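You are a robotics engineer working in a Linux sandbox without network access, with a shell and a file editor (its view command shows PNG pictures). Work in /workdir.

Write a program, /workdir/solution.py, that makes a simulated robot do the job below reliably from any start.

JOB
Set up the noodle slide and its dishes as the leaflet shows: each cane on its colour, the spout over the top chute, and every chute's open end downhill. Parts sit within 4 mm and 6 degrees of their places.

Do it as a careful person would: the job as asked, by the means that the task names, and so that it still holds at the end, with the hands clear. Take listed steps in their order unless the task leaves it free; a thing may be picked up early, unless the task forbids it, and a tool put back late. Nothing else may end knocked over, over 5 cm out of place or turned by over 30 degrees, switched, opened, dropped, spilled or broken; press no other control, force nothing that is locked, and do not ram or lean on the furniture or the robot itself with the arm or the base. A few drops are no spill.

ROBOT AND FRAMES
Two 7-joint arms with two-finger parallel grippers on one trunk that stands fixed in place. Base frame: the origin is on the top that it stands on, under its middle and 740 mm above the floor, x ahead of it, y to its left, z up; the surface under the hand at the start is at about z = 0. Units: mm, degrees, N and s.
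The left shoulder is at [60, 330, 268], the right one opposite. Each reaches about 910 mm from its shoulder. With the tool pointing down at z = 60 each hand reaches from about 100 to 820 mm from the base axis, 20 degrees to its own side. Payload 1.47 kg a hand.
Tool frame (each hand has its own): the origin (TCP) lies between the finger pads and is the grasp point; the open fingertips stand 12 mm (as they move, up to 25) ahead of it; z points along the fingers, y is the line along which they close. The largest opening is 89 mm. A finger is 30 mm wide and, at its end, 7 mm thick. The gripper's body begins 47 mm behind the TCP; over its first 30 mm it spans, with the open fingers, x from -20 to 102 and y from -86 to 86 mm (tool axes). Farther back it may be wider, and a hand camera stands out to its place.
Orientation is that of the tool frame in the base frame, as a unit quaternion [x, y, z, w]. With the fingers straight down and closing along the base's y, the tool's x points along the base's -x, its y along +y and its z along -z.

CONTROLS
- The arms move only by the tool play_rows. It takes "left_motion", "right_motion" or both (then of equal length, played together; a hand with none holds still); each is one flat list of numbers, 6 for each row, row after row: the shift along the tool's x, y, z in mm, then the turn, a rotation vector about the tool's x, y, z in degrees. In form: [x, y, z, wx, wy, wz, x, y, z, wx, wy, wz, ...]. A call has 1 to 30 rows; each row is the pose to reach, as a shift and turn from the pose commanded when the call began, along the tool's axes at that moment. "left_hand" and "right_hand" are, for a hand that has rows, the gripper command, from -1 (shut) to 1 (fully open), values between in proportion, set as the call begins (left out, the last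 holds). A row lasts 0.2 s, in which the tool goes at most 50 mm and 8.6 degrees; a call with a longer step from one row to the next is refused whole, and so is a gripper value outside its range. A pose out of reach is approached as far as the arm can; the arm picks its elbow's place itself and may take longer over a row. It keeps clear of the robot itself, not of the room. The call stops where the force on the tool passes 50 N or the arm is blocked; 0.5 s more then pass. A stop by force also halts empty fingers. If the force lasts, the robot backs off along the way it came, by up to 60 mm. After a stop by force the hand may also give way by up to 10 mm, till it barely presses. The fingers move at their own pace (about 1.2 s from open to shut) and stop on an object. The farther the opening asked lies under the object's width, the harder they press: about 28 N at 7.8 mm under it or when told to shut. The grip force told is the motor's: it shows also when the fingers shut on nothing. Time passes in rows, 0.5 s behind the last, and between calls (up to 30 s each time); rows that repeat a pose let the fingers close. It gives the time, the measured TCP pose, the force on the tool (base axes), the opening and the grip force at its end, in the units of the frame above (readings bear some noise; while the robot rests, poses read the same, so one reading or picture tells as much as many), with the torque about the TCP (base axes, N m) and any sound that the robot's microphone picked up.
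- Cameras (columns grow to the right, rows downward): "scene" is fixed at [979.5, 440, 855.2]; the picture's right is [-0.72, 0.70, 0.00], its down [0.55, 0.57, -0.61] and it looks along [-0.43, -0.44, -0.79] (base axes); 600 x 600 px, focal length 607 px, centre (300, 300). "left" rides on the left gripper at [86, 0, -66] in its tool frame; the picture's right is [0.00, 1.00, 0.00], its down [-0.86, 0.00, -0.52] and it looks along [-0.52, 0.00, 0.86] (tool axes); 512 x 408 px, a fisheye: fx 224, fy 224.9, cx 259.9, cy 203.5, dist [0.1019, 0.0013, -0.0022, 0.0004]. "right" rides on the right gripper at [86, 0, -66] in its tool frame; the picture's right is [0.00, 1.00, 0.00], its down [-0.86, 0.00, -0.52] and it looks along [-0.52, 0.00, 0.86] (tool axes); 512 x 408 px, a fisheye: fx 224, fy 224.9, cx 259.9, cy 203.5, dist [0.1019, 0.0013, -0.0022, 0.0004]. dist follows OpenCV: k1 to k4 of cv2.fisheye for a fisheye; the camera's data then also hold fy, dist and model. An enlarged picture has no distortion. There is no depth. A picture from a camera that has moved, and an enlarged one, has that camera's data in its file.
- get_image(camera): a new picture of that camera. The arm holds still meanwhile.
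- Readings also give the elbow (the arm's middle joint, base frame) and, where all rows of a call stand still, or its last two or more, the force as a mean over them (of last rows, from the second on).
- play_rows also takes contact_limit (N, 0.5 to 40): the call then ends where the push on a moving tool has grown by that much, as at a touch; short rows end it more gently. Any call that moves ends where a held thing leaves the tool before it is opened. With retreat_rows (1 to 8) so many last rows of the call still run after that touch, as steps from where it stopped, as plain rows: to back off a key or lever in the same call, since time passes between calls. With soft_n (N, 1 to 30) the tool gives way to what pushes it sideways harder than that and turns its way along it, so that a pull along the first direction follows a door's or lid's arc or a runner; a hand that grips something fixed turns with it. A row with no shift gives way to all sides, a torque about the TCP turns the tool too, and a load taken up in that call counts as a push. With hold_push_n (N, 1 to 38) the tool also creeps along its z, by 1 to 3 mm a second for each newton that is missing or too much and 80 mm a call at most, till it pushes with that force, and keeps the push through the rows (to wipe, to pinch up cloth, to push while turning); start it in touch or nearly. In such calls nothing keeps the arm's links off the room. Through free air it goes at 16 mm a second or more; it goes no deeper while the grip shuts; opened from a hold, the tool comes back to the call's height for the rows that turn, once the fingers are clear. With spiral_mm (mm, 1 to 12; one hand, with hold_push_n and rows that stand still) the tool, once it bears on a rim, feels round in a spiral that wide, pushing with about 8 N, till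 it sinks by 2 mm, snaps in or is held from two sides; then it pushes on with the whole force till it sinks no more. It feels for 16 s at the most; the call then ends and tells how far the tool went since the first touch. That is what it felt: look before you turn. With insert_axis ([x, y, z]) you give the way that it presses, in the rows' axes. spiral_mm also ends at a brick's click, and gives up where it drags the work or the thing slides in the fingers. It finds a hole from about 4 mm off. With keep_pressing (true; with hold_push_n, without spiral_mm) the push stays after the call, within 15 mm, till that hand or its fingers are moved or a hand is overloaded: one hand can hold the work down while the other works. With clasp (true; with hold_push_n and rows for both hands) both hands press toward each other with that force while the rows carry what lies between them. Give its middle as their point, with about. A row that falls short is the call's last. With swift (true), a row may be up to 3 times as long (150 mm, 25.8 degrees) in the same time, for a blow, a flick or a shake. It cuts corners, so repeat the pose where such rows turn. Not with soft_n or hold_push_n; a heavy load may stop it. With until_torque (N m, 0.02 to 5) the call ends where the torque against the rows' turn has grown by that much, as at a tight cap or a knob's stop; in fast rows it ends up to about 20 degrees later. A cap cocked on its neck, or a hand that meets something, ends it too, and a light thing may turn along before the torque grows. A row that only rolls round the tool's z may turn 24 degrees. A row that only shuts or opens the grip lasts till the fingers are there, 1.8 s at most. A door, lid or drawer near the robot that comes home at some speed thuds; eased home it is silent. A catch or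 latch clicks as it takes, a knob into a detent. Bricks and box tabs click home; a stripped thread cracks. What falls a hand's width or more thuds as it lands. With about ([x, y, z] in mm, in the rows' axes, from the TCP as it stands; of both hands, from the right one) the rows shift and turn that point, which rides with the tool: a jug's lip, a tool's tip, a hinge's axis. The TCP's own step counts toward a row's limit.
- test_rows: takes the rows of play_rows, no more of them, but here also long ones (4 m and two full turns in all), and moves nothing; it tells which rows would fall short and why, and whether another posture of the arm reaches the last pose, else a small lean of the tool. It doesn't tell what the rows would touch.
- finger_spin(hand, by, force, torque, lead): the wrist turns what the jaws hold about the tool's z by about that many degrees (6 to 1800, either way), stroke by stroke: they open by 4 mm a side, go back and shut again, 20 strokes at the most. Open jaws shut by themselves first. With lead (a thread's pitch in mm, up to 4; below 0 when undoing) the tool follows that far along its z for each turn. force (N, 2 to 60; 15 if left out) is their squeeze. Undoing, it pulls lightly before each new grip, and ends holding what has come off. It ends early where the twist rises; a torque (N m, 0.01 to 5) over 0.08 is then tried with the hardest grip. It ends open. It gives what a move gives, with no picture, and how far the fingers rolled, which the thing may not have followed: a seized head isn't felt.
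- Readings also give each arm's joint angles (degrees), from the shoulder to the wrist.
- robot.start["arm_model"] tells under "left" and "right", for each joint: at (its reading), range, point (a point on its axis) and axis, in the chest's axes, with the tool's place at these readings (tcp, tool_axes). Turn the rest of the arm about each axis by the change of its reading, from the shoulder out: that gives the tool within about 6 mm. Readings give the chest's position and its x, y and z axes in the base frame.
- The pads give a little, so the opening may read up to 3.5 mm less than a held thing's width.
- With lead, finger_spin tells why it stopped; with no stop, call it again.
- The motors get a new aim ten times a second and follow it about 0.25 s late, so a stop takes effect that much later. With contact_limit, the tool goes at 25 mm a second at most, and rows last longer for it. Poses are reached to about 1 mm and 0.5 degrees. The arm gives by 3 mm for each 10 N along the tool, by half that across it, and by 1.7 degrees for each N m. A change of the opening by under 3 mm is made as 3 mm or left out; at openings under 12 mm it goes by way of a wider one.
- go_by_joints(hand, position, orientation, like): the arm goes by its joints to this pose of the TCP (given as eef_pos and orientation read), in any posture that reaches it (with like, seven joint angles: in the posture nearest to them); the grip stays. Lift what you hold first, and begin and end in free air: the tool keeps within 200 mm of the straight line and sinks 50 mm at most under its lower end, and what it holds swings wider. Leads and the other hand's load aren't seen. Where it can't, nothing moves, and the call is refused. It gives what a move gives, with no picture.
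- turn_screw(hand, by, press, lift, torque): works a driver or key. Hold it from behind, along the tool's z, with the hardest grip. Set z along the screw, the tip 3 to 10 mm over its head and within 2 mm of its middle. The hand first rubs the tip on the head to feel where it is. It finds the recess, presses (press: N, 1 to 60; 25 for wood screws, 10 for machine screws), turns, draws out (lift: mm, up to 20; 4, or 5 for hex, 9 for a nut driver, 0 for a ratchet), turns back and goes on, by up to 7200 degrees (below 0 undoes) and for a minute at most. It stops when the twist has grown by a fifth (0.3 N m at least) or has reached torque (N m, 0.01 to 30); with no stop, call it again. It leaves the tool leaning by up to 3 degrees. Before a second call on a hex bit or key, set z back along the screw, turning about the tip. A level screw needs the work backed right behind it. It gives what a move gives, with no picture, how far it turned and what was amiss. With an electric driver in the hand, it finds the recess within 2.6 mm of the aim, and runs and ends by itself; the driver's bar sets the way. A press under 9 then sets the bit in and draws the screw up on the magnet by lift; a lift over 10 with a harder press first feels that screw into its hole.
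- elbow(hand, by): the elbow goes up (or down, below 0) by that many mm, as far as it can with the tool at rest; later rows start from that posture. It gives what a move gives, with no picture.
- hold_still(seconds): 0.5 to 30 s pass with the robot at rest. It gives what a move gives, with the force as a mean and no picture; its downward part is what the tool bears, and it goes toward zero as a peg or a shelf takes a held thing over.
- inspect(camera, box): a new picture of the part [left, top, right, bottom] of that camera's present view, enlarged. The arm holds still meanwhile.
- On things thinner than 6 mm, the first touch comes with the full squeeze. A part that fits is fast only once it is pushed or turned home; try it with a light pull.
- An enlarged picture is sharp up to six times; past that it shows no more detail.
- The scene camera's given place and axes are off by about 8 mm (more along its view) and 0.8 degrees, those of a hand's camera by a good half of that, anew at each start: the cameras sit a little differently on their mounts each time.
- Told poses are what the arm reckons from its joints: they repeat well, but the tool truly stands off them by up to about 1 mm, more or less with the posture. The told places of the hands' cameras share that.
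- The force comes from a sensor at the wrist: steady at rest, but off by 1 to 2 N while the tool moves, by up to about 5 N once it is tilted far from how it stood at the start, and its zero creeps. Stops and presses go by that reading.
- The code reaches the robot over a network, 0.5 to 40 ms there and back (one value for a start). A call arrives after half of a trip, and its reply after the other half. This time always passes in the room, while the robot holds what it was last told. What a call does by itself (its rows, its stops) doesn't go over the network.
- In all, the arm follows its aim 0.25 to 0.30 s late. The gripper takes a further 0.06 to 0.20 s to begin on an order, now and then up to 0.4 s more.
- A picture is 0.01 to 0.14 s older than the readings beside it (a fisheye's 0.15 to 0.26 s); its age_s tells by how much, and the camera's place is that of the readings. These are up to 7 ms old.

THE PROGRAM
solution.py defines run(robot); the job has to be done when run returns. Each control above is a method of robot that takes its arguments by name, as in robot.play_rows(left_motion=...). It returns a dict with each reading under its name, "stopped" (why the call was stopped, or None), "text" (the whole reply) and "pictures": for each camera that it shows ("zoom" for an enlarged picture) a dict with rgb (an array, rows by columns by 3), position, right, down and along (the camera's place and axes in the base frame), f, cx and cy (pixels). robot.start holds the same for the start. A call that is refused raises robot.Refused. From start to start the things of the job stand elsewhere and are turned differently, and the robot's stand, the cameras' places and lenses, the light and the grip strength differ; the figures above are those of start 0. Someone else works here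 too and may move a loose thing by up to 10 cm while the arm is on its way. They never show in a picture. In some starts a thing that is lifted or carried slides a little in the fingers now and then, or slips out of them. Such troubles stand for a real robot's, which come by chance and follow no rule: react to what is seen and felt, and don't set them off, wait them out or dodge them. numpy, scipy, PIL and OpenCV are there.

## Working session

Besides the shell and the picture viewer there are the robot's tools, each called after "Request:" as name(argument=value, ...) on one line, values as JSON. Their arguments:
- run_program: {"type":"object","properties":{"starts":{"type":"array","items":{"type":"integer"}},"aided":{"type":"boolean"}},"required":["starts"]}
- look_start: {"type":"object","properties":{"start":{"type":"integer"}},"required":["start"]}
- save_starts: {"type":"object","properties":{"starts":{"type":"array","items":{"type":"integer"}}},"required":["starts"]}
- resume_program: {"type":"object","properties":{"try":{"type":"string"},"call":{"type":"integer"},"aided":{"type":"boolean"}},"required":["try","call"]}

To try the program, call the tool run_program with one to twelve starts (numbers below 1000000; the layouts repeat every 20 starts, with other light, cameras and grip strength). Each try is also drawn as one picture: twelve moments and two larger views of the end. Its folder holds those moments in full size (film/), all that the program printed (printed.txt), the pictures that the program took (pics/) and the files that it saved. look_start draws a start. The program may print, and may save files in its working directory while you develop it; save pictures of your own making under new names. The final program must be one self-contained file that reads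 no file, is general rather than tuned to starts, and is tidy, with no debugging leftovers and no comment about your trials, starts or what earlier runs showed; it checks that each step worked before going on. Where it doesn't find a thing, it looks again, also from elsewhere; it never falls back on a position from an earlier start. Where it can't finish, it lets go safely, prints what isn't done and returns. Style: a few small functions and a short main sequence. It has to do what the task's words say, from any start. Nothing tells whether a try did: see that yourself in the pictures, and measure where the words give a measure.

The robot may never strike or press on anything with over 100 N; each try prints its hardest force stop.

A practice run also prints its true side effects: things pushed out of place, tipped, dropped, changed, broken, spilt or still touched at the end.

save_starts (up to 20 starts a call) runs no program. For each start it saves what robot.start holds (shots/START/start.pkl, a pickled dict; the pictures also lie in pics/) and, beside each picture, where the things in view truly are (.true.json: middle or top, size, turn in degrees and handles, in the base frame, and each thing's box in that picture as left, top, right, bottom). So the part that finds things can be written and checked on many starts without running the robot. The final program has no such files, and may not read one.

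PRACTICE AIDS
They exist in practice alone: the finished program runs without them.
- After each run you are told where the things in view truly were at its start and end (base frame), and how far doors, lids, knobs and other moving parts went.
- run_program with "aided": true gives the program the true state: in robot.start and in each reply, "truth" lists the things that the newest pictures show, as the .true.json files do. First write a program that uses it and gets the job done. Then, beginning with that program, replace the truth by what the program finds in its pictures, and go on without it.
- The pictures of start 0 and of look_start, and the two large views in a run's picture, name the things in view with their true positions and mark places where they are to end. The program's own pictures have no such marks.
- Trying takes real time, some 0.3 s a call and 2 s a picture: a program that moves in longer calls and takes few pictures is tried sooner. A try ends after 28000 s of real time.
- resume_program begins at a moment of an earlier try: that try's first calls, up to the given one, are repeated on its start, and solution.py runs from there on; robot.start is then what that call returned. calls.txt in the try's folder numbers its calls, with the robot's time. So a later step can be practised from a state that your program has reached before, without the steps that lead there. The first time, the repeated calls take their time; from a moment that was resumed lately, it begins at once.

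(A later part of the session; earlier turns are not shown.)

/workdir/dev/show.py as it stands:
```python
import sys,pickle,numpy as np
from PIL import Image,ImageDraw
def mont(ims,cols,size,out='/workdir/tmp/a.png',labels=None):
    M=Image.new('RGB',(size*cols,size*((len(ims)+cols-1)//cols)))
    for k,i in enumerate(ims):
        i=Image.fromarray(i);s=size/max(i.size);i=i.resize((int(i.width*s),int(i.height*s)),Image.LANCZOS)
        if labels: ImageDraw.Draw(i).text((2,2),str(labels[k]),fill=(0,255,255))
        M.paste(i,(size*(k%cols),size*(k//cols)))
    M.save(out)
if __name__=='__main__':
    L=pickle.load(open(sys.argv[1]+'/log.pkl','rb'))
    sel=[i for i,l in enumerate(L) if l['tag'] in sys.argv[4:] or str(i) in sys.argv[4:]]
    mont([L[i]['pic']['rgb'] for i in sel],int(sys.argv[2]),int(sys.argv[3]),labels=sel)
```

```bash
cd /workdir; ls -la runs/021_start53 runs/021_start65; grep -n "plan_move\|>> advance\|!!" runs/021_start53/log.txt | tail -30 | cut -c1-330
```

```text
runs/021_start53:
total 1528
drwxr-xr-x  2 agent agent    4096 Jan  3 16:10 .
drwxr-xr-x 65 agent agent    4096 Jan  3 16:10 ..
-rw-r--r--  1 agent agent   21606 Jan  1  1970 calls.txt
-rw-r--r--  1 agent agent 1293310 Jan  1  1970 film.png
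-rw-r--r--  1 agent agent  140104 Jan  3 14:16 log.txt
-rw-r--r--  1 agent agent      28 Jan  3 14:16 printed.txt
-rw-r--r--  1 agent agent   87099 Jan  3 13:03 solution.py

runs/021_start65:
total 1540
drwxr-xr-x  2 agent agent    4096 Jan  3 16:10 .
drwxr-xr-x 65 agent agent    4096 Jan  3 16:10 ..
-rw-r--r--  1 agent agent   21891 Jan  1  1970 calls.txt
-rw-r--r--  1 agent agent 1304222 Jan  1  1970 film.png
-rw-r--r--  1 agent agent  141068 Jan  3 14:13 log.txt
-rw-r--r--  1 agent agent     345 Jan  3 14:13 printed.txt
-rw-r--r--  1 agent agent   87099 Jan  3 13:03 solution.py
433:>> advance s178 call 446  <red cane [585.4 -36.5  16.    0.   -0.  -85.1] > 
434:  = plan_move s179-180  <red cane [585.4 -36.5  16.    0.   -0.  -85.1] >  -> PLAN left <red cane [430.9 324.3   5.3  -0.2  -0.1 -91.3] > w 24/46 seatc 0 src [ 430.3  324.1  131.9    0.2    0.1 -110.1] roll 71 dst [585.4 -36.5 142.6  -0.    0.  -20.7] roll 194 cpu 0.9
459:>> advance s192 call 473  <red cane [ 592.3 -116.4   16.     0.    -0.   -85. ] > 
460:  = plan_move s193-194  <red cane [ 592.3 -116.4   16.     0.    -0.   -85. ] >  -> PLAN left <red cane [386.1 284.6   5.3  -0.2  -0.3 -88. ] > w 24/46 seatc 0 src [ 389.3  288.9  142.8  -11.4  -15.5 -126.4] roll 56 dst [ 593.  -110.   153.5   -2.4  -19.4  -97.1] roll 118 cpu 1.8
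484:>> advance s206 call 499  <chute [588.8 -76.3 144.    0.   -0.  -85. ] > 
485:  = plan_move s207-208  <chute [588.8 -76.3 144.    0.   -0.  -85. ] >  -> PLAN left <chute [495.1 224.7   4.8  -0.3  -0.2  90.3] > w 40/62 seatc 0 src [494.8 221.6  53.6   0.3  10.2  90.4] roll 289 dst [588.6 -73.4 192.8   0.9  -9.9 -85. ] roll 131 cpu 1.1
514:>> advance s220 call 529  <white cane [578.6  41.2  16.    0.   -0.  -85. ] > 
515:  = plan_move s221-222  <white cane [578.6  41.2  16.    0.   -0.  -85. ] >  -> PLAN right <white cane [ 390.  -279.1    7.9   -0.1   -0.1  -85.8] > w 24/46 seatc 0 src [ 389.6 -279.4  174.5    0.1    0.1  -83.8] roll 272 dst [ 445.1 -449.9  172.6   -0.    -0.    15. ] roll 148 cpu 37.0
552:>> advance s239 call 566  <white cane [578.6  41.2  16.    0.   -0.  -85. ] > 
553:  = plan_move s240-241  <white cane [578.6  41.2  16.    0.   -0.  -85. ] >  -> PLAN right <white cane [ 445.4 -448.6    8.    -0.2   -0.3   10.8] > w 24/46 seatc 0 src [ 444.7 -449.5  174.6    0.2    0.3 -124.4] roll 287 dst [ 445.1 -389.9  172.6   -0.    -0.    15. ] roll 156 cpu 39.4
591:>> advance s258 call 604  <white cane [578.6  41.2  16.    0.   -0.  -85. ] > 
592:  = plan_move s259-260  <white cane [578.6  41.2  16.    0.   -0.  -85. ] >  -> PLAN right <white cane [ 444.3 -388.1    8.    -0.3   -0.4  149.9] > w 24/46 seatc 0 src [ 443.4 -389.2  174.6    0.3    0.4   94.3] roll 77 dst [ 445.1 -449.9  172.6   -0.    -0.    15. ] roll 148 cpu 26.6
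626:>> advance s277 call 638  <white cane [578.6  41.2  16.    0.   -0.  -85. ] > 
627:  = plan_move s278-279  <white cane [578.6  41.2  16.    0.   -0.  -85. ] >  -> PLAN right <white cane [ 444.5 -449.     7.7   -0.1   -0.2   68.4] > w 24/46 seatc 0 src [ 444.  -449.5  174.3    0.1    0.2  -52.8] roll 215 dst [ 445.2 -389.9  172.6   -0.    -0.    15. ] roll 156 cpu 31.2
663:>> advance s296 call 674  <white cane [578.6  41.2  16.    0.   -0.  -85. ] > 
664:  = plan_move s297-298  <white cane [578.6  41.2  16.    0.   -0.  -85. ] >  -> PLAN right <white cane [ 444.6 -388.4    8.2   -0.3   -0.3  130.2] > w 24/46 seatc 0 src [ 443.6 -389.2  174.8    0.3    0.3  -18.2] roll 189 dst [ 445.1 -449.9  172.6   -0.    -0.    15. ] roll 148 cpu 25.5
700:>> advance s315 call 710  <white cane [578.7  41.2  16.    0.   -0.  -85. ] > 
701:  = plan_move s316-317  <white cane [578.7  41.2  16.    0.   -0.  -85. ] >  -> PLAN right <white cane [ 444.8 -446.8    8.5   -0.3   -0.4  160.2] > w 24/46 seatc 0 src [ 443.9 -447.9  175.1    0.3    0.4   20.8] roll 142 dst [ 445.2 -389.9  172.6   -0.    -0.    15. ] roll 156 cpu 25.5
736:>> advance s334 call 745  <white cane [578.7  41.2  16.    0.   -0.  -85. ] > 
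737:  = plan_move s335-336  <white cane [578.7  41.2  16.    0.   -0.  -85. ] >  -> PLAN right <white cane [ 446.4 -387.4    9.6   -0.3   -0.5  161. ] > w 24/46 seatc 0 src [ 445.6 -388.9  176.2    0.3    0.5   46.3] roll 125 dst [ 445.1 -449.9  172.6   -0.    -0.    15. ] roll 148 cpu 22.4
772:>> advance s353 call 780  <white cane [578.6  41.2  16.    0.   -0.  -85. ] > 
773:  = plan_move s354-355  <white cane [578.6  41.2  16.    0.   -0.  -85. ] >  -> PLAN right <white cane [ 445.7 -448.4    8.1   -0.2   -0.3  122.7] > w 24/46 seatc 0 src [ 445.5 -448.2  174.6   -3.1   -9.1   70.3] roll 95 dst [ 445.2 -391.   172.5    0.     9.9  -90. ] roll 259 cpu 19.0
809:>> advance s372 call 816  <white cane [578.7  41.2  16.    0.   -0.  -85. ] > 
810:  = plan_move s373-374  <white cane [578.7  41.2  16.    0.   -0.  -85. ] >  -> PLAN right <white cane [ 445.9 -389.3    8.1   -0.3   -0.3  -37.8] > w 24/46 seatc 0 src [ 445.  -390.2  174.7    0.3    0.3  121.1] roll 50 dst [ 445.1 -449.9  172.6   -0.    -0.    15. ] roll 148 cpu 22.6
844:>> advance s391 call 850  <white cane [578.7  41.2  16.    0.   -0.  -85. ] > 
845:  = plan_move s392-393  <white cane [578.7  41.2  16.    0.   -0.  -85. ] >  -> PLAN right <white cane [ 445.8 -446.6    9.    -0.1   -0.4 -145.5] > w 24/46 seatc 0 src [ 443.6 -446.4  175.2   16.1  -11.   -35.6] roll 201 dst [ 443.  -390.4  172.2   18.9    5.1   15. ] roll 152 cpu 37.8
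881:>> advance s410 call 886  <white cane [578.7  41.3  16.    0.   -0.  -85. ] > 
882:  = plan_move s411-412  <white cane [578.7  41.3  16.    0.   -0.  -85. ] >  -> PLAN right <white cane [ 445.7 -386.6    9.8   -0.1   -0.4  -99.8] > w 24/46 seatc 0 src [ 445.8 -385.7  176.    -3.6  -18.8 -100.9] roll 277 dst [ 442.9 -450.5  172.2   18.9    5.1   15. ] roll 143 cpu 32.4
919:>> advance s429 call 923  <white cane [578.7  41.3  16.    0.   -0.  -85. ] > 
920:  = plan_move s430-431  <white cane [578.7  41.3  16.    0.   -0.  -85. ] >  -> PLAN right <white cane [ 444.5 -451.2    7.7   -0.1   -0.2    9.9] > w 24/46 seatc 0 src [ 446.5 -451.6  173.9  -19.4   -1.6    5.3] roll 158 dst [ 445.2 -402.1  172.2    0.    19.6  -90. ] roll 255 cpu 18.9
```

```bash
cd /workdir; cat src/a_shapes.py
```

```text
"""Sets up the noodle slide and its dishes, in the order of the leaflet.

Every thing has a small solid model. The models are matched to the pictures to
find the things and to calibrate the cameras, and they keep the hands clear.
Poses are 4 x 4 matrices in the base frame; units are mm, degrees and N.
"""
import heapq
import itertools
from collections import Counter, defaultdict, namedtuple
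from contextlib import suppress
from functools import cached_property, lru_cache

import cv2
import numpy as np
from numpy.linalg import inv, norm
from scipy.optimize import least_squares
from scipy.spatial import KDTree
from scipy.spatial.transform import Rotation


# ---------------------------------------------------------------- geometry

def unit(v):
    return np.asarray(v, float) / (norm(v, axis=-1, keepdims=True) + 1e-12)


def pose(shift=(0, 0, 0), turn=(0, 0, 0)):
    """The pose with this position and rotation vector."""
    matrix = np.eye(4)
    matrix[:3, :3] = cv2.Rodrigues(np.radians(np.asarray(turn, float)))[0]
    matrix[:3, 3] = shift
    return matrix


def spin(angle):
    return pose(turn=(0, 0, angle))


def pitch(angle):
    return pose(turn=(0, angle, 0))


def along_z(distance):
    return pose((0, 0, distance))


def as_row(matrix):
    """Position and rotation vector of a pose."""
    return np.r_[matrix[:3, 3], Rotation.from_matrix(matrix[:3, :3]).as_rotvec(degrees=True)]


def apply(matrix, points):
    return np.asarray(points) @ matrix[:3, :3].T + matrix[:3, 3]


def angle_between(a, b):
    return np.degrees(np.arccos(np.clip(unit(a) @ unit(b), -1, 1)))


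def gap(a, b):
    """How far apart two poses are."""
    return norm(a[:3, 3] - b[:3, 3])


def is_near(a, b, distance, angle):
    return gap(a, b) < distance and norm(as_row(inv(a) @ b)[3:]) < angle


def nearest_turn(goal, at):
    """The goal, turned about its own axis to come as near to the pose at as it can."""
    change = inv(goal) @ at
    return goal @ spin(np.degrees(np.arctan2(change[1, 0] - change[0, 1], change[0, 0] + change[1, 1])))


def ball(centre, radius):
    return centre + radius * unit(grid(*[range(-2, 3)] * 3))


def spaced(low, high, step):
    """The middles of equal pieces, at most step long, of an interval."""
    count = max(1, int(np.ceil((high - low) / step)))
    return low + (np.arange(count) + 0.5) * (high - low) / count


def grid(*axes):
    return np.stack(np.meshgrid(*axes, indexing="ij"), -1).reshape(-1, len(axes))


def radials(radius, step):
    """Level unit vectors to points about step apart round a circle."""
    angles = spaced(0, 2 * np.pi, min(step / radius, 0.8))
    return np.c_[np.cos(angles), np.sin(angles), 0 * angles]


# ---------------------------------------------------------------- solid models

UP = np.array([0.0, 0.0, 1.0])


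class Solid:
    """A box, or what a box holds of a tube about its z axis.

    colours: of the outside, and of the ends and the bore.
    lines: the outlines that show in a picture: (t)op, (b)ottom, (s)ides.
    """

    def __init__(self, colours, low, high, lines="", outer=0, bore=0, at=np.eye(4)):
        self.skin, self.cut = colours.split()[0], colours.split()[-1]
        self.low, self.high = np.array(low, float), np.array(high, float)
        self.lines, self.outer, self.bore = lines, outer, bore
        self.at, self.into = at, inv(at)

    def moved(self, change):
        return Solid(f"{self.skin} {self.cut}", self.low, self.high, self.lines, self.outer, self.bore, change @ self.at)

    def _place(self, points, extra):
        """Rows of each point that lies in the box, in the shape's frame, and its extra."""
        keep = ((points > self.low - 1e-6) & (points < self.high + 1e-6)).all(1)
        extra = np.broadcast_to(extra, (len(points), np.shape(extra)[-1]))
        return np.c_[apply(self.at, points), extra][keep]

    def edges(self, step):
        """Rows of point and direction along the ends' outlines."""
        turned = self.at[:3, :3].T
        for end, z in (("b", self.low[2]), ("t", self.high[2])):
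            if end not in self.lines:
                continue
            for radius in filter(None, (self.outer, self.bore)):
                out = radials(radius, step)
                yield self._place(radius * out + z * UP, np.cross(UP, out) @ turned)
            for x, y, _ in () if self.outer else (self.low, self.high):
                yield self._place(grid(spaced(self.low[0], self.high[0], step), y, z), turned[0])
                yield self._place(grid(x, spaced(self.low[1], self.high[1], step), z), turned[1])

    def flanks(self, eye, step):
        """Rows of point and direction along a tube's sides, as seen from eye."""
        x, y, _ = apply(self.into, eye)
        if "s" in self.lines and np.hypot(x, y) > self.outer:
            heights = spaced(self.low[2], self.high[2], step)
            for side in (-1, 1):
                a = np.arctan2(y, x) + side * np.arccos(self.outer / np.hypot(x, y))
                line = grid(self.outer * np.cos(a), self.outer * np.sin(a), heights)
                yield self._place(line, self.at[:3, 2])

    def surface(self, step):
        """Rows of point and colour number all over the solid."""
        skin, cut = [list(COLOURS).index(self.skin)], [list(COLOURS).index(self.cut)]
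        spans = [np.linspace(a, b, int((b - a) / step) + 2) for a, b in zip(self.low, self.high)]
        if not self.outer:
            points = grid(*spans)
            yield self._place(points[((points == self.low) | (points == self.high)).any(1)], cut)
            return
        rings = [(self.outer, z, skin) for z in spaced(self.low[2], self.high[2], step)]
        rings += [(self.bore, z, cut) for z in spans[2] if self.bore]
        rings += [(r, z, cut) for r in spaced(self.bore, self.outer, step) for z in spans[2][[0, -1]]]
        for radius, z, colour in rings:
            yield self._place(radius * radials(radius, step) + z * UP, colour)

    def distance(self, points):
        """How far points lie outside the solid; below 0 inside it."""
        local = apply(self.into, points).T
        beyond = np.maximum(self.low[:, None] - local, local - self.high[:, None])
        if self.outer:
            radius = np.hypot(local[0], local[1])
            wall = np.maximum(radius - self.outer, self.bore - radius if self.bore else -np.inf)
            beyond = np.array([np.maximum(wall, beyond[:2].max(0)), beyond[2]])
        return norm(np.maximum(beyond, 0), axis=0) + np.minimum(beyond.max(0), 0)

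    def hides(self, points, eye, graze=0.3):
        """Which of the sight lines from points to eye pass through the solid."""
        start = apply(self.into, points).T
        way = apply(self.into, eye)[:, None] - start + 1e-9
        a, b = (self.low[:, None] + graze - start) / way, (self.high[:, None] - graze - start) / way
        enter, leave = np.minimum(a, b).max(0).clip(0), np.maximum(a, b).min(0).clip(None, 1)
        if not self.outer:
            return enter < leave
        speed = way[0] ** 2 + way[1] ** 2
        middle = -(start[0] * way[0] + start[1] * way[1]) / speed
        miss = start[0] ** 2 + start[1] ** 2 - middle ** 2 * speed
        outer, inner = (np.sqrt(np.maximum(r ** 2 - miss, 0) / speed)
                        for r in (self.outer - graze, self.bore + graze))
        enter, leave = np.maximum(enter, middle - outer), np.minimum(leave, middle + outer)
        return (enter < leave) & ((enter < middle - inner) | (leave > middle + inner))


def tube(colours, radius, bottom, top, lines="", bore=0, at=np.eye(4)):
    return Solid(colours, (-radius, -radius, bottom), (radius, radius, top), lines, radius, bore, at)


def shuffled(rows):
    """The rows in an order in which any first few are a fair sample."""
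    return np.random.default_rng(0).permutation(np.vstack(list(rows)))


class Shape:
    """Solids that make up a thing; step is the spacing of the points taken on them."""

    def __init__(self, solids, step=2.5):
        self.solids, self.step = solids, step
        corners = np.vstack([apply(s.at, grid(*zip(s.low, s.high))) for s in solids])
        self.middle, self.half_size = (corners.max(0) + corners.min(0)) / 2, np.ptp(corners, axis=0) / 2
        self.radius = norm(corners - self.middle, axis=1).max()

    @cached_property
    def surface(self):
        return shuffled(rows for s in self.solids for rows in s.surface(1.5 * self.step))

    @cached_property
    def edges(self):
        return [rows for s in self.solids for rows in s.edges(self.step)]

    def moved(self, change):
        return Shape([solid.moved(change) for solid in self.solids], self.step)

    def turns(self, distance):
        """The turns about its own axes that move its farthest points by distance."""
        return np.degrees(distance / np.sqrt(self.half_size @ self.half_size - self.half_size ** 2))

    def outline(self, eye):
        return shuffled(self.edges + [rows for s in self.solids for rows in s.flanks(eye, self.step)])

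    def facing(self, eye, count):
        """Of count surface rows, the third that faces eye most squarely."""
        rows = self.surface[:count]
        rise = self.distance(rows[:, :3] + unit(eye - rows[:, :3]))
        return rows[np.argsort(-rise)[:count // 3]]

    def distance(self, points):
        return np.min([s.distance(points) for s in self.solids], 0)


class Thing:
    def __init__(self, kind, at=np.eye(4), shape=None):
        self.kind, self.pose, self.shape = kind, at, shape or SHAPES[kind]

    @property
    def middle(self):
        return apply(self.pose, self.shape.middle)

    @property
    def points(self):
        return apply(self.pose, self.shape.surface[:, :3])

    @property
    def bottom(self):
        return self.points[:, 2].min()

    @property
    def lean(self):
        return angle_between(self.pose[:3, 2], UP)

    def copy(self, at=None):
        return Thing(self.kind, self.pose if at is None else at, self.shape)

    def resting(self, attitude, place):
        """A copy in this attitude with its middle over place, and its lowest point at place's height."""
        turned = self.copy(attitude)
        return self.copy(pose(place - np.r_[turned.middle[:2], turned.bottom]) @ attitude)

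    def around(self, margin):
        return np.vstack([ball(point, margin) for point in self.points[:40]])

    def clashes(self, others):
        """Whether the thing would be inside one of the others, or be the double of one."""
        points = apply(self.pose, self.shape.surface[:100, :3]) + 4.5 * UP
        for other in others:
            if norm(other.middle - self.middle) < other.shape.radius + self.shape.radius:
                apart = np.sort(other.shape.distance(apply(inv(other.pose), points)))
                if apart[12] < 0.5 or (other.kind == self.kind and apart[45] < 7):
                    return True
        return False

    def hides(self, points, eye):
        hidden = np.zeros(len(points), bool)
        towards = self.middle - eye
        near = towards @ towards - (unit(points - eye) @ towards) ** 2 < self.shape.radius ** 2
        if near.any():
            into = inv(self.pose)
            points, eye = apply(into, points[near]), apply(into, eye)
            hidden[near] = np.any([s.hides(points, eye) for s in self.shape.solids], 0)
        return hidden
```

```bash
cd /workdir; grep -n "sight\|leaflet\|tray" runs/021_start53/log.txt | head -8 | cut -c1-250; grep -n "^  + " runs/021_start53/log.txt | head -22 | cut -c1-120; grep -n "plan_move" runs/019_start13/log.txt | tail -3 | cut -c1-330; cat dev/off.py
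```

```text
44:  +  <lid [ 400.3 -443.9    7.3    0.1    0.   -89.5] > loose
45:  +  <basin [ 621.6 -318.5    8.7    0.1    0.2  -92.2] > loose
46:  +  <cup [ 494.5 -363.9    7.6    0.6   -0.1  -88.2] > loose
47:  +  <cup [ 508.4 -275.9    7.6    0.3   -0.2  -89.5] > loose
48:  +  <basket [ 599.5 -424.6    9.1    0.1   -0.1  -87.2] > loose
49:  +  <white cane [ 390.  -279.1    7.9   -0.1   -0.1  -85.8] > loose
50:  +  <pot [ 457.3 -427.6    6.8   -0.2   -0.4  -93.8] > loose
67:  +  <spout [ 309.8 -383.8   22.7  -26.2   50.9   27.3] > loose
78:  +  <blue cane [371.2 130.7   5.    0.   -0.2 -90.3] > loose
79:  +  <red cane [430.9 324.3   5.3  -0.2  -0.1 -91.3] > loose
80:  +  <blue cane [434.4 211.5   5.5  -0.2  -0.3 -89.2] > loose
81:  +  <yellow cane [289.9 185.1  -1.5  -0.1   0.  -83.8] > loose
82:  +  <red cane [386.1 284.6   5.3  -0.2  -0.3 -88. ] > loose
83:  +  <yellow cane [372.3 363.8  -1.2  -0.1   0.1 -88.7] > loose
84:  +  <chute [564.1 265.    4.8  -0.3   0.  -80.1] > loose
85:  +  <chute [631.7 226.5   5.4  -0.5  -0.3  90.3] > loose
86:  +  <chute [495.1 224.7   4.8  -0.3  -0.2  90.3] > loose
117:  +  <basin [440.1  -1.6  17.5   1.7  -0.6  25.4] > BUILT [-1.   0.3  1.5  1.2 -1.3  0. ]
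146:  +  <basket [441.4  -2.   20.9   0.1   0.9  16.6] > BUILT [ 0.3 -0.6  1.9  0.3  0.9 -0. ]
174:  +  <cup [526.2 -43.   16.    0.    0.4  66.8] > BUILT [ 0.7 -0.2 -0.   0.4  0.2 -0. ]
202:  +  <cup [ 512.4 -115.2   16.3    0.3    0.2   51. ] > BUILT [ 0.1 -0.4  0.3  0.4 -0.1  0. ]
229:  +  <pot [527.2  26.9  16.1   0.2   1.  -17.9] > BUILT [ 0.4  0.2  0.1 -0.1  1.   0. ]
1161:  = plan_move s428-429  <spout [577.9  42.3 184.   -0.    0.  -84.9] >  -> PLAN right <spout [ 311.5 -384.    22.8  -26.7   50.7   27.6] > w 42/64 seatc 0 src [ 288.4 -331.1   37.7   -5.4  -20.5  -58.3] roll 258 dst [ 561.9   39.2  241.4   54.4   10.4 -169.2] roll 66 cpu 2.7
1198:  = plan_move s439-440  <spout [577.9  42.3 184.   -0.    0.  -84.9] >  -> PLAN right <spout [ 307.9 -384.6   19.6  -26.3   50.9   27.3] > w 42/64 seatc 0 src [ 287.1 -344.4   39.9  -13.    25.3  117.3] roll 42 dst [ 410.6 -445.9   48.6   30.4    0.    -0. ] roll 147 cpu 5.2
1244:  = plan_move s460-461  <spout [577.9  42.3 184.   -0.    0.  -84.9] >  -> PLAN right <spout [ 366.9 -446.7   28.7   57.2    1.3  -89.6] > w 42/64 seatc 0 src [ 424.1 -445.4   40.   -31.4   -0.7    1.3] roll 164 dst [563.5  44.7 240.4  48.9  -8.3  -9.6] roll 247 cpu 1.7
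import pickle,json,time,glob,sys
for f in sorted(glob.glob('/workdir/src/*.py')): exec(compile(open(f).read(),f,'exec'))
from show import mont
np.set_printoptions(precision=2,suppress=True,linewidth=170)
def toolpose(st,h): return pose(st[h+'_eef_pos'],Rotation.from_quat(st[h+'_orientation']).as_rotvec(degrees=True))
def truth(s):
    seen={}
    for c in ['scene','left','right']:
        for t in json.load(open(f'/workdir/shots/{s%20}/pics/000_{c}.true.json'))['things']: seen[(t['name'],tuple(t['centre']))]=t
    out=[]
    for t in seen.values():
        k=t['name'].replace(' banded','');k=k if 'cane' in k else k.split()[-1]
        out.append(Thing(k,pose((*t['centre'][:2],t['foot_top_z'][0]),(0,0,t['yaw']))))
    return out
def loadviews(run):
    L=pickle.load(open(f'/workdir/runs/{run}/log.pkl','rb'));S=pickle.load(open('/workdir/shots/0/start.pkl','rb'));C={k:Camera(p,np.eye(4)) for k,p in S['pictures'].items()};M={k:C[k].mount for k in('left','right','scene')};Vs=[]
    for l in L:
        v=View(l['pic'],C[l['cam']],[Thing('hand',toolpose(l['st'],h),hand_shape(round(l['st'][h+'_gripper_width']))) for h in('left','right')]+[Thing('camera',toolpose(l['st'],h),CAMERA_SHAPE) for h in('left','right') if h!=l['cam']])
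        v.cam,v.tag,v.rgb=l['cam'],l['tag'],l['pic']['rgb'];Vs.append(v)
    return Vs,M
def draw(v,things,k=2,crop=None,size=None):
    im=cv2.resize(np.uint8(v.image),None,fx=k,fy=k,interpolation=cv2.INTER_CUBIC)
    for t in things:
        rows,_=seen_rows(t,v,t.shape.outline(apply(inv(t.pose),v.eye)),things)
        for u in (v.project(apply(t.pose,rows[:,:3]))+.5)*k-.5: cv2.circle(im,(int(u[0]*16),int(u[1]*16)),10,(255,0,255),-1,cv2.LINE_AA,4)
    if crop is not None:
        u=v.project(crop)*k;h=int(size*v.scale(crop)*k);im=cv2.getRectSubPix(im,(2*h,2*h),tuple(map(float,u)))
    return im
class Run:
    def __init__(s,name):
        s.D=pickle.load(open(f'/workdir/runs/{name}/log.pkl','rb'));s.S=pickle.load(open('/workdir/shots/0/start.pkl','rb'))
    def at(s,i,views=None):
        sn=s.D['snaps'][i];s.cams={}
        for k,(m,cr,seat) in sn['cams'].items():
            c=s.cams[k]=Camera(s.S['pictures'][k],np.eye(4));c.mount.pose=m;c.cream=cr;c.seat=seat
        s.built,s.loose,s.args=[[Thing(*x) for x in sn[k]] for k in('built','loose','args')];s.things=s.built+s.loose
        s.views=[s.view(n,p) for n,p in sn['views']] if views is None else [s.view(n) for n in views]
        return s
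    def view(s,n,p=None):
        d=s.D['views'][n];pic={**d['pic'],'rgb':cv2.imdecode(d['pic']['rgb'],1)}
        v=View(pic,s.cams[d['cam']],[Thing(k,q,hand_shape(round(o)) if k=='hand' else CAMERA_SHAPE) for k,q,o in d['parts']]);v.n=n;v.rgb=pic['rgb'];v.cam=d['cam']
        if p is not None:v.offset.pose=inv(v.pose)@p
        return v
    def table(s):
        class R: start=s.S
        T=Table(Rig(R));T.rig.cameras=s.cams
        for t in s.things:
            if t.kind=='base':T.set_base(t.pose)
            elif t.kind=='leaflet' or 'tray' in t.kind:T.fixed[t.kind]=t
            else:T.add(t)
        return T
Table.recheck=lambda *a:None
def rw(M): return np.r_[M[:3,3],np.degrees(np.arcsin(M[:2,2].clip(-1,1)))].round()
def pstr(p,T):
    cl=cloud_of(t for t in T.things if t is not p.thing)
    return f'{p.thing.kind} {p.arm.name} w{p.grasp.width}/{p.grasp.opening} c{p.grasp.cost:.1f} {rw(p.source)} r{p.arm.roll(p.source):.0f} -> {rw(p.target)} r{p.arm.roll(p.target):.0f} seat c{p.seat.cost} lean {p.seat.lean:.0f} '+' '.join('e%.1f c%.1f'%(effort(p.arm,x),crowding(p.arm,x,p.grasp,cl)) for x in(p.source,p.target))
```

View /workdir/runs/021_start65/film.png

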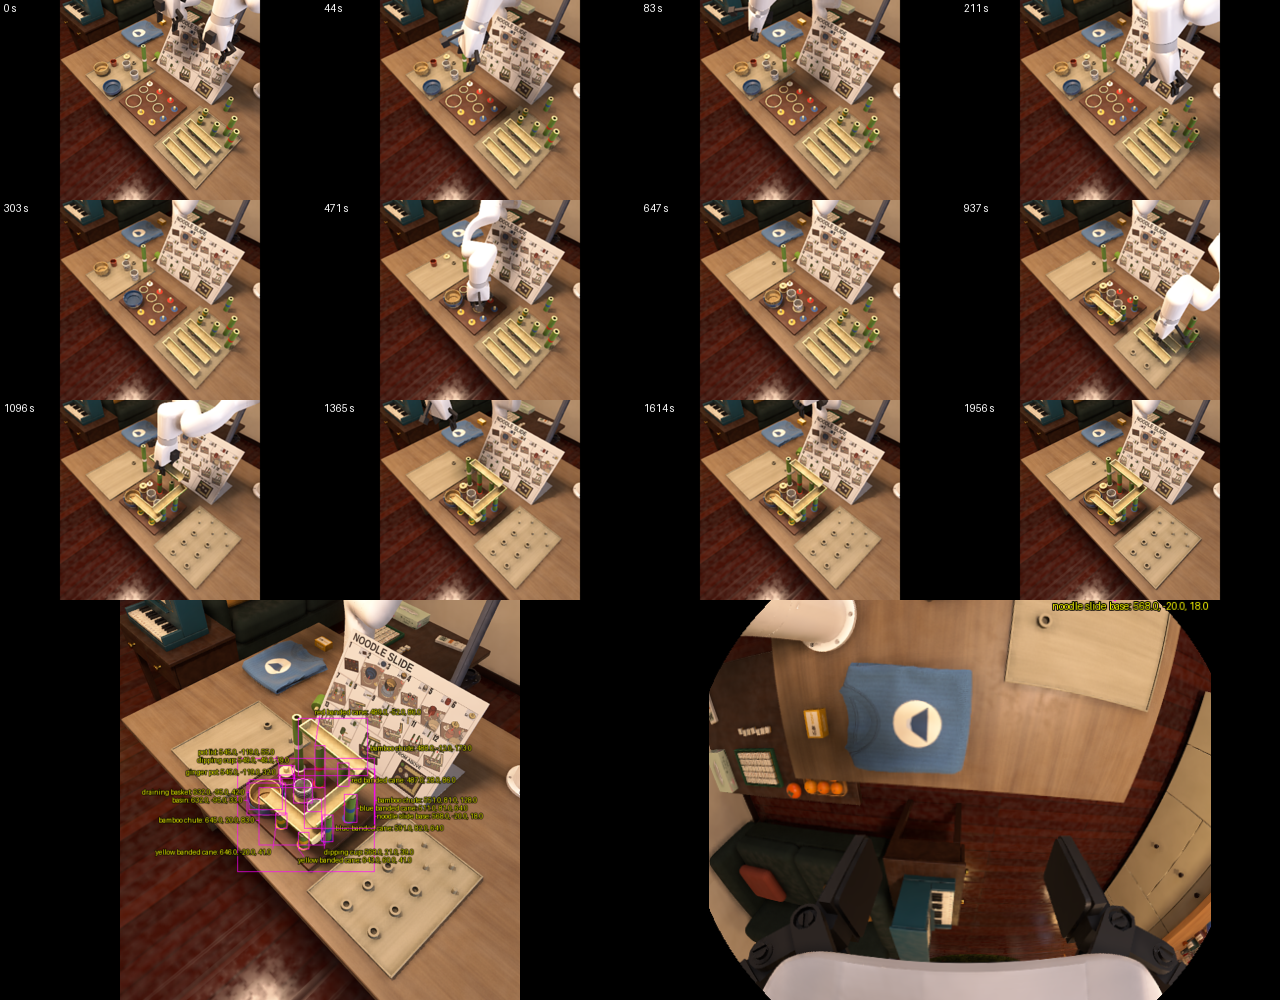

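```bash
cd /workdir; n=$(grep -n ">> advance.*spout" runs/021_start65/log.txt | head -1 | cut -d: -f1); tail -n +$n runs/021_start65/log.txt | grep -v "go_by_joints" | cut -c1-260 | head -70; grep "<spout" runs/021_start65/log.txt | head -3 | cut -c1-200
```

```text
>> advance s282 call 634  <spout [ 491.2 -129.4  184.     0.    -0.    91.5] > 
  = plan_move s283-284  <spout [ 491.2 -129.4  184.     0.    -0.    91.5] >  -> PLAN right <spout [ 302.1 -293.5   21.3    4.6   57.1   -5. ] > w 42/52 seatc 0 src [ 303.3 -279.4   40.5    3.5   42.9   85.4] roll 62 dst [ 431.8 -395.5   45.8   45.1    9.5  -1
    . 635 1207.90 r 1 right_hand [ 330.  -519.3  359.7   -0.2   -0.1   94.9] F [0.2 0.4 0.6] w 52.5 el 551 [ -32  -28   -2  121   -1   86 -128] 
    . 638 1212.00 r 7 [ 299.7 -315.6   71.9    3.4   42.8   85.3] F [-0.4  0.9  0.8] w 52.5 el 564 [   6   -9  -39  162   43   58 -151] 
  = pin_down s285-286 <spout [ 300.6 -292.4   21.5    5.3   57.    -6. ] > v208,v209  3 -> 0.88 cpu 2.3
    . 641 1215.50 r 2 [ 299.  -312.9   72.4    3.8   42.4   83.9] F [-0.4  0.9  0.9] w 52.5 el 564 [   6  -10  -38  163   43   57 -149] 
    . 642 1218.20 r 11 contact_limit [ 301.5 -278.5   41.     3.8   42.4   83.9] F [-0.4  0.9  0.9] w 52.5 el 563 [  12   -2  -35  164   59   53 -158] 
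  = pin_down s287-288 <spout [ 301.1 -293.5   19.5    4.6   57.1   -5. ] > v210  3 -> 0.90 cpu 1.0
    . 644 1221.20 r 1 right_hand [ 302.2 -278.1   41.1    3.8   42.4   83.9] F [-0.1  1.   1. ] w 41.2 el 563 [  13   -2  -34  164   59   53 -158] 
    . 645 1222.80 r 5 [ 302.1 -278.    65.     3.8   42.4   83.9] F [-0.3  0.9  0.5] w 41.2 el 564 [  10  -10  -34  166   51   53 -149] 
    . 646 1229.80 r 24 [ 431.7 -396.   105.2   45.1    9.6  -18. ] F [-0.1  1.2  0.6] w 41.2 el 564 [   0  -14  -17  163  130   27 -136] 
    . 647 1231.40 r 5 contact_limit [ 431.6 -395.7   93.7   45.1    9.6  -18. ] F [-0.1  1.1  0.7] w 41.2 el 565 [  -1  -11  -17  163  132   29 -139] 
  = align s289-290  <spout [ 415.8 -388.4   76.1   57.3   -0.8  -89.6] > v211,v212  3 -> 0.72 cpu 3.2
    . 650 1235.60 r 2 [ 434.7 -397.5   83.9   45.    10.2  -17.3] F [-0.2  1.2  0.8] w 41.2 el 565 [  -1   -7  -17  162  132   32 -140] 
    . 651 1240.40 r 30 contact_limit [ 435.2 -396.9   56.    45.1   10.3  -16.5] F [0.  1.8 1.7] w 41.2 el 561 [  -2    0  -18  161  135   39 -145] stopped in row 22 (right hand): the force on the tool changed by as much as was asked; the commanded pose now li
  = sink s291-292 right <spout [ 418.8 -390.4   26.5   57.3    0.    90. ] > [ 434.6 -397.5   44.2   45.2   10.1  -17.3] -> True cpu 0.0
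    . 652 1241.60 r 1 right_hand [ 434.8 -397.6   56.    45.2   10.3  -16.6] F [-0.2  1.4  1. ] w 52.1 el 561 [  -2    0  -18  161  135   39 -145] 
    . 653 1243.20 r 5 [ 396.8 -406.2   83.6   45.1   10.3  -16.5] F [-0.2  1.3  0.9] w 52.1 el 564 [  -5  -14  -20  168  125   32 -140] 
  = align s293-294  <spout [ 421.1 -388.3   29.9   57.     5.   -86. ] > v213,v214  -> 0.76 cpu 2.9
>> recheck s295 call 655  <spout [ 419.4 -390.1   38.3   57.3    0.4  -88.2] >
>> study s296 call 655  <spout [ 419.4 -390.1   38.3   57.3    0.4  -88.2] >
    . 656 1248.00 r 5 [ 396.8 -406.6  264.1   45.1   10.2  -12.6] F [0.  1.1 0.9] w 52.1 el 473 [-19 -56  -2 171  58  29 -62] 
    . 660 1254.50 r 1 right_hand [ 557.3 -452.   335.2  -13.7   23.4   67.6] F [-0.2  0.5  0.4] w 88.8 el 491 [-47  33  41  61   0 110 -78] 
  = pin_down s297-298 <spout [ 420.5 -387.9   26.3   57.1    4.1  -86. ] > v215,v216,v217,v218,v219  -> 0.69 cpu 8.6
  = study s296-299  <spout [ 420.5 -387.9   26.3   57.1    4.1  -86. ] > -> True cpu 9.6
  +  <spout [ 420.5 -387.9   26.3   57.1    4.1  -86. ] > loose
  = base s300 v220 moved [-0.04, 0.03, 0.03] 0.83 0.49 0.88 0.85 0.85 0.52 0.88 0.73 0.67 0.87 0.78 0.74 0.80 0.83 0.76 0.82 0.82
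>> advance s301 call 678  <spout [ 491.2 -129.5  184.     0.    -0.    91.5] > 
  = plan_move s302-303  <spout [ 491.2 -129.5  184.     0.    -0.    91.5] >  -> PLAN right <spout [ 420.5 -387.9   26.3   57.1    4.1  -86. ] > w 42/64 seatc 0 src [ 479.3 -383.7   38.8  -37.    -2.6    4.1] roll 170 dst [ 503.7 -132.7  242.8  -42.5   10.9  1
    . 679 1289.00 r 1 right_hand [ 329.4 -519.6  360.3   -0.3   -0.    94.8] F [0.1 0.4 0.4] w 64.0 el 551 [ -31  -28   -2  121   -1   86 -128] 
    . 683 1296.50 r 7 [ 509.7 -380.8   75.2  -37.1   -2.7    4.1] F [-0.2  0.5 -0.5] w 64.0 el 454 [ 0 41 -5 85 -2 93 -8] 
  = pin_down s304-305 <spout [ 420.5 -388.    26.2   57.2    4.   -86.1] > v222,v223  3 -> 0.79 cpu 1.9
    . 686 1299.40 r 2 [ 510.8 -384.7   75.6  -37.1   -0.4    6.1] F [-0.1  0.5 -0.5] w 64.0 el 453 [  0  41  -5  84   0  93 -10] 
    . 687 1303.00 r 11 contact_limit [ 479.5 -384.    38.2  -37.1   -0.5    6.2] F [-0.2  0.3 -0.4] w 64.0 el 461 [  0  39  -5  95  -1  85 -10] 
  = pin_down s306-307 <spout [ 419.  -388.4   25.8   57.1    4.6  -85.6] > v224  3 -> 0.70 cpu 0.7
    . 689 1305.90 r 1 right_hand [ 479.7 -383.9   38.7  -37.    -0.7    5.9] F [-0.2  0.2 -0.5] w 40.7 el 462 [  0  39  -5  95  -1  85 -10] 
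    . 690 1307.70 r 6 [ 480.1 -383.7   62.7  -36.9   -0.7    5.9] F [-0.3  0.2 -0.6] w 40.7 el 472 [  0  36  -5  95  -1  87 -10] 
    . 691 1314.20 r 30 [ 394.  -273.1  221.2  -39.5    3.8   72.1] F [-0.3  0.4 -0.2] w 16.0 el 544 [ -1  12   6 106   6 105 -63] stopped in row 17 (right hand): the held thing left the tool; the commanded pose is now the measured one heard=thud stopped in row
!! advance it slipped out of the fingers
    . 692 1315.00 r 1 [ 393.1 -273.2  261.4  -39.4    3.9   71.9] F [-0.2  0.4 -0.4] w 0.0 el 547 [ -2  10   6 102   6 111 -62] 
  = base s308 v225 moved [0.0, -0.02, 0.02] 0.83 0.48 0.87 0.86 0.84 0.52 0.89 0.73 0.68 0.87 0.78 0.74 0.80 0.83 0.76 0.79 0.81
    . 699 1323.60 r 1 right_hand [ 300.9 -301.9  346.6    0.9   13.8  148.6] F [-0.2  0.8  0.5] w 88.8 el 504 [   3  -47   -6  136    8   89 -148] 
>> search s309 call 707  v226,v227,v228,v229 [ 394.  -273.1    0. ] 150
>> study s310 call 707  <spout [ 367.9 -263.4   16.7    9.9   56.3   -9.5] >
  = pin_down s311-312 <spout [ 369.7 -263.2   20.     8.1   56.7   -8.1] > v230,v231,v232,v233,v234  -> 0.70 cpu 10.3
  = study s310-313  <spout [ 369.7 -263.2   20.     8.1   56.7   -8.1] > -> True cpu 11.3
  +  <spout [ 369.7 -263.2   20.     8.1   56.7   -8.1] > loose
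>> advance s314 call 722  <spout [ 491.3 -129.5  184.     0.    -0.    91.5] > 
  = plan_move s315-316  <spout [ 491.3 -129.5  184.     0.    -0.    91.5] >  -> PLAN right <spout [ 369.7 -263.2   20.     8.1   56.7   -8.1] > w 42/52 seatc 0 src [ 370.6 -257.3   37.9    7.1   49.3   81.8] roll 64 dst [ 423.9 -395.    43.9   50.6    7.4  -2
    . 723 1414.80 r 1 right_hand [373.7 -86.4 362.6   7.4  -6.9  74.1] F [0.4 0.4 0.4] w 52.1 el 564 [ 34 -16   7 112  -8  83 -31] 
    . 726 1420.20 r 7 [ 364.5 -298.3   61.3    7.2   49.4   81.8] F [-0.6  1.5  0.8] w 52.1 el 540 [  11   15  -40  149   66   76 -165] 
  = pin_down s317-318 <spout [ 369.1 -262.6   20.3    8.5   56.7   -8.5] > v235,v236  3 -> 0.85 cpu 2.7
    . 729 1423.90 r 2 [ 364.8 -298.4   62.3    6.7   49.2   80. ] F [-0.7  1.3  0.5] w 52.1 el 541 [  11   14  -40  149   65   76 -163] 
    . 730 1426.70 r 11 contact_limit [ 369.9 -255.9   38.     6.7   49.2   80.1] F [-0.6  1.5  0.5] w 52.1 el 533 [  14   18  -34  150   75   73 -166] 
  = pin_down s319-320 <spout [ 369.5 -262.6   18.6    7.8   56.8   -7.7] > v237  3 -> 0.89 cpu 0.8
    . 732 1429.30 r 1 right_hand [ 370.  -256.1   38.2    6.7   49.2   80. ] F [-0.5  1.3  1. ] w 41.2 el 533 [  14   18  -34  150   75   73 -166] 
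    . 733 1431.10 r 6 [ 369.8 -256.    61.8    6.7   49.2   80. ] F [-0.6  1.3  0.2] w 41.2 el 546 [  15   11  -36  152   71   71 -161] 
    . 734 1435.70 r 18 [ 424.3 -394.9  104.    50.6    7.3  -25.5] F [-0.2  1.7  0.4] w 41.2 el 561 [  13  -15  -38  168  141   38 -155] 
    . 735 1437.50 r 6 contact_limit [ 424.2 -394.8   91.6   50.6    7.5  -25.2] F [-0.2  1.5  0.2] w 41.2 el 563 [  14  -11  -39  168  141   42 -156] 
  = align s321-322  <spout [ 415.3 -388.6   76.3   57.3   -0.2  -87.3] > v238,v239  3 -> 0.70 cpu 2.8
    . 738 1441.40 r 2 [ 427.1 -396.6   82.2   50.8    7.7  -25.4] F [-0.3  1.4  0.3] w 41.2 el 564 [  14   -6  -39  168  140   48 -155] 
    . 739 1446.60 r 30 contact_limit [ 427.5 -396.5   52.2   50.8    7.4  -26. ] F [-0.2  1.3  1.6] w 41.2 el 557 [  14    4  -39  167  143   58 -154] stopped in row 24 (right hand): the force on the tool changed by as much as was asked; the commanded pose now
  = sink s323-324 right <spout [ 418.5 -390.4   26.5   57.3    0.    90. ] > [ 427.2 -396.5   41.8   50.8    7.6  -25.4] -> True cpu 0.0
    . 740 1447.80 r 1 right_hand [ 427.2 -396.3   51.9   50.8    7.5  -26.1] F [-0.1  1.6  0.6] w 52.5 el 556 [  14    4  -39  167  143   58 -154] 
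    . 741 1449.40 r 5 [ 384.2 -403.2   73.    50.8    7.4  -26. ] F [-0.1  1.5  0.6] w 52.5 el 563 [   8  -11  -43  174  132   48 -157] 
  = align s325-326  <spout [ 420.3 -389.5   28.7   57.3    1.8  -88.4] > v240,v241  -> 0.79 cpu 2.9
>> recheck s327 call 743  <spout [ 418.7 -390.3   36.9   57.3   -0.4  -86.7] >
>> study s328 call 743  <spout [ 418.7 -390.3   36.9   57.3   -0.4  -86.7] >
    . 744 1459.50 r 30 [ 512.1 -435.8  264.5    4.2   23.    67.3] F [0.  1.  0.4] w 52.5 el 560 [  -3    1  -21  111   24   75 -100] 
    . 745 1461.00 r 5 [ 534.4 -440.5  297.1   -5.1   23.5   67.9] F [-0.1  0.9  0.3] w 52.5 el 542 [ -5  13 -21  90  24  93 -98] 
>> study s8 call 63  <spout [ 299.9 -291.5   21.     5.9   57.    -6. ] >
  = pin_down s9-10 <spout [ 302.1 -293.5   21.3    4.6   57.1   -5. ] > v18,v19,v20,v21,v22  -> 0.60 cpu 4.8
  = study s8-11  <spout [ 302.1 -293.5   21.3    4.6   57.1   -5. ] > -> True cpu 5.5
```

```bash
cd /workdir; n=$(grep -n ">> advance.*spout" runs/021_start65/log.txt | head -1 | cut -d: -f1); tail -n +$((n+84)) runs/021_start65/log.txt | grep -v "go_by_joints" | cut -c1-300 | head -44; grep -h "slipped" runs/0{13,14,19,20,21}_*/printed.txt | sort | uniq -c; grep -l "slipped" runs/0{13,14,19,20,21}_*/printed.txt
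```

```text
  +  <spout [ 369.7 -263.2   20.     8.1   56.7   -8.1] > loose
>> advance s314 call 722  <spout [ 491.3 -129.5  184.     0.    -0.    91.5] > 
  = plan_move s315-316  <spout [ 491.3 -129.5  184.     0.    -0.    91.5] >  -> PLAN right <spout [ 369.7 -263.2   20.     8.1   56.7   -8.1] > w 42/52 seatc 0 src [ 370.6 -257.3   37.9    7.1   49.3   81.8] roll 64 dst [ 423.9 -395.    43.9   50.6    7.4  -25.5] roll 88 cpu 39.7
    . 723 1414.80 r 1 right_hand [373.7 -86.4 362.6   7.4  -6.9  74.1] F [0.4 0.4 0.4] w 52.1 el 564 [ 34 -16   7 112  -8  83 -31] 
    . 726 1420.20 r 7 [ 364.5 -298.3   61.3    7.2   49.4   81.8] F [-0.6  1.5  0.8] w 52.1 el 540 [  11   15  -40  149   66   76 -165] 
  = pin_down s317-318 <spout [ 369.1 -262.6   20.3    8.5   56.7   -8.5] > v235,v236  3 -> 0.85 cpu 2.7
    . 729 1423.90 r 2 [ 364.8 -298.4   62.3    6.7   49.2   80. ] F [-0.7  1.3  0.5] w 52.1 el 541 [  11   14  -40  149   65   76 -163] 
    . 730 1426.70 r 11 contact_limit [ 369.9 -255.9   38.     6.7   49.2   80.1] F [-0.6  1.5  0.5] w 52.1 el 533 [  14   18  -34  150   75   73 -166] 
  = pin_down s319-320 <spout [ 369.5 -262.6   18.6    7.8   56.8   -7.7] > v237  3 -> 0.89 cpu 0.8
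    . 732 1429.30 r 1 right_hand [ 370.  -256.1   38.2    6.7   49.2   80. ] F [-0.5  1.3  1. ] w 41.2 el 533 [  14   18  -34  150   75   73 -166] 
    . 733 1431.10 r 6 [ 369.8 -256.    61.8    6.7   49.2   80. ] F [-0.6  1.3  0.2] w 41.2 el 546 [  15   11  -36  152   71   71 -161] 
    . 734 1435.70 r 18 [ 424.3 -394.9  104.    50.6    7.3  -25.5] F [-0.2  1.7  0.4] w 41.2 el 561 [  13  -15  -38  168  141   38 -155] 
    . 735 1437.50 r 6 contact_limit [ 424.2 -394.8   91.6   50.6    7.5  -25.2] F [-0.2  1.5  0.2] w 41.2 el 563 [  14  -11  -39  168  141   42 -156] 
  = align s321-322  <spout [ 415.3 -388.6   76.3   57.3   -0.2  -87.3] > v238,v239  3 -> 0.70 cpu 2.8
    . 738 1441.40 r 2 [ 427.1 -396.6   82.2   50.8    7.7  -25.4] F [-0.3  1.4  0.3] w 41.2 el 564 [  14   -6  -39  168  140   48 -155] 
    . 739 1446.60 r 30 contact_limit [ 427.5 -396.5   52.2   50.8    7.4  -26. ] F [-0.2  1.3  1.6] w 41.2 el 557 [  14    4  -39  167  143   58 -154] stopped in row 24 (right hand): the force on the tool changed by as much as was asked; the commanded pose now lies on the row's line, as far along as
  = sink s323-324 right <spout [ 418.5 -390.4   26.5   57.3    0.    90. ] > [ 427.2 -396.5   41.8   50.8    7.6  -25.4] -> True cpu 0.0
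    . 740 1447.80 r 1 right_hand [ 427.2 -396.3   51.9   50.8    7.5  -26.1] F [-0.1  1.6  0.6] w 52.5 el 556 [  14    4  -39  167  143   58 -154] 
    . 741 1449.40 r 5 [ 384.2 -403.2   73.    50.8    7.4  -26. ] F [-0.1  1.5  0.6] w 52.5 el 563 [   8  -11  -43  174  132   48 -157] 
  = align s325-326  <spout [ 420.3 -389.5   28.7   57.3    1.8  -88.4] > v240,v241  -> 0.79 cpu 2.9
>> recheck s327 call 743  <spout [ 418.7 -390.3   36.9   57.3   -0.4  -86.7] >
>> study s328 call 743  <spout [ 418.7 -390.3   36.9   57.3   -0.4  -86.7] >
    . 744 1459.50 r 30 [ 512.1 -435.8  264.5    4.2   23.    67.3] F [0.  1.  0.4] w 52.5 el 560 [  -3    1  -21  111   24   75 -100] 
    . 745 1461.00 r 5 [ 534.4 -440.5  297.1   -5.1   23.5   67.9] F [-0.1  0.9  0.3] w 52.5 el 542 [ -5  13 -21  90  24  93 -98] 
    . 747 1463.80 r 1 right_hand [ 560.7 -447.   334.7  -14.    23.5   68.2] F [-0.2  0.7  0.2] w 88.4 el 497 [-24  29   3  59  16 112 -89] 
  = pin_down s329-330 <spout [ 419.8 -389.9   26.1   57.3    1.4  -88.6] > v242,v243,v244,v245,v246  -> 0.69 cpu 9.3
  = study s328-331  <spout [ 419.8 -389.9   26.1   57.3    1.4  -88.6] > -> True cpu 10.6
  +  <spout [ 419.8 -389.9   26.1   57.3    1.4  -88.6] > loose
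  = base s332 v247 moved [0.01, 0.03, -0.08] 0.85 0.49 0.86 0.85 0.84 0.52 0.88 0.72 0.67 0.88 0.78 0.73 0.82 0.82 0.75 0.82 0.82
>> advance s333 call 765  <spout [ 491.1 -129.4  184.     0.    -0.    91.4] > 
  = plan_move s334-335  <spout [ 491.1 -129.4  184.     0.    -0.    91.4] >  -> PLAN right <spout [ 419.8 -389.9   26.1   57.3    1.4  -88.6] > w 42/64 seatc 4 src [ 477.2 -388.5   42.3  -14.8   -0.4    1.4] roll 172 dst [ 485.6 -144.7  241.4   18.9   52.    70.1] roll 100 cpu 1.5
    . 766 1496.50 r 1 right_hand [ 330.1 -519.7  360.2   -0.     0.2   94.9] F [0.1 0.7 0.3] w 64.5 el 551 [ -31  -28   -2  121   -1   86 -128] 
    . 769 1502.60 r 7 [ 489.6 -387.9   89.   -14.9   -0.2    1.6] F [0.  0.4 0.1] w 64.5 el 537 [ -6  15   0 120  -2  59  -7] 
  = pin_down s336-337 <spout [ 419.3 -390.5   26.    57.3    1.6  -88.4] > v249,v250  3 -> 0.72 cpu 2.4
    . 772 1506.00 r 2 [ 489.1 -391.9   89.   -14.6    2.6    2.3] F [-0.1  0.4  0.2] w 64.5 el 537 [ -8  15   0 120   0  59 -10] 
    . 773 1508.80 r 11 contact_limit [ 476.4 -390.5   42.5  -14.6    2.5    2.4] F [ 0.   0.5 -0.1] w 64.5 el 529 [ -8  18   0 124   0  51 -10] 
  = pin_down s338-339 <spout [ 418.9 -390.6   25.3   57.3    1.6  -88.3] > v251  3 -> 0.70 cpu 0.9
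    . 775 1511.80 r 1 right_hand [ 476.1 -390.    42.8  -14.8    2.3    2.2] F [0.  0.6 0.3] w 41.2 el 529 [ -7  18   0 124   0  52 -10] 
    . 776 1513.60 r 6 [ 475.6 -390.    67.   -14.8    2.3    2.2] F [0.  0.5 0. ] w 41.2 el 536 [ -7  15   0 123   0  55 -10] 
    . 777 1518.20 r 25 [ 389.5 -294.6  208.1   -1.6   27.9   30.2] F [-0.5  0.7  0.6] w 20.8 el 560 [ -5 -21  -5 143  28  67 -57] stopped in row 12 (right hand): the held thing left the tool; the commanded pose is now the measured one heard=thud stopped in row 12 (right hand)=the held thing left the
!! advance it slipped out of the fingers
    . 778 1520.00 r 2 [ 389.4 -294.5  268.3   -1.8   28.    30.1] F [-0.2  0.8  0.5] w 0.0 el 556 [ -6 -24  -6 136  26  77 -52] 
  = base s340 v252 moved [0.01, -0.03, 0.03] 0.84 0.48 0.85 0.85 0.84 0.52 0.88 0.73 0.68 0.88 0.78 0.73 0.81 0.83 0.74 0.82 0.82
    . 785 1529.20 r 1 right_hand [ 294.4 -327.9  345.     2.1   15.6  143.9] F [-0.2  0.7  0.5] w 88.8 el 499 [   0  -49   -9  137    9   90 -149] 
      2 basket: it slipped out of the fingers
      2 blue cane: it slipped out of the fingers
      3 chute: it slipped out of the fingers
      3 cup: it slipped out of the fingers
      1 pot: it slipped out of the fingers
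      2 red cane: it slipped out of the fingers
      3 spout: it slipped out of the fingers
      2 yellow cane: it slipped out of the fingers
runs/013_start2/printed.txt
runs/013_start4/printed.txt
runs/013_start6/printed.txt
runs/014_start11/printed.txt
runs/014_start12/printed.txt
runs/019_start16/printed.txt
runs/020_start41/printed.txt
runs/020_start44/printed.txt
runs/020_start47/printed.txt
runs/021_start50/printed.txt
runs/021_start56/printed.txt
runs/021_start57/printed.txt
runs/021_start65/printed.txt
```

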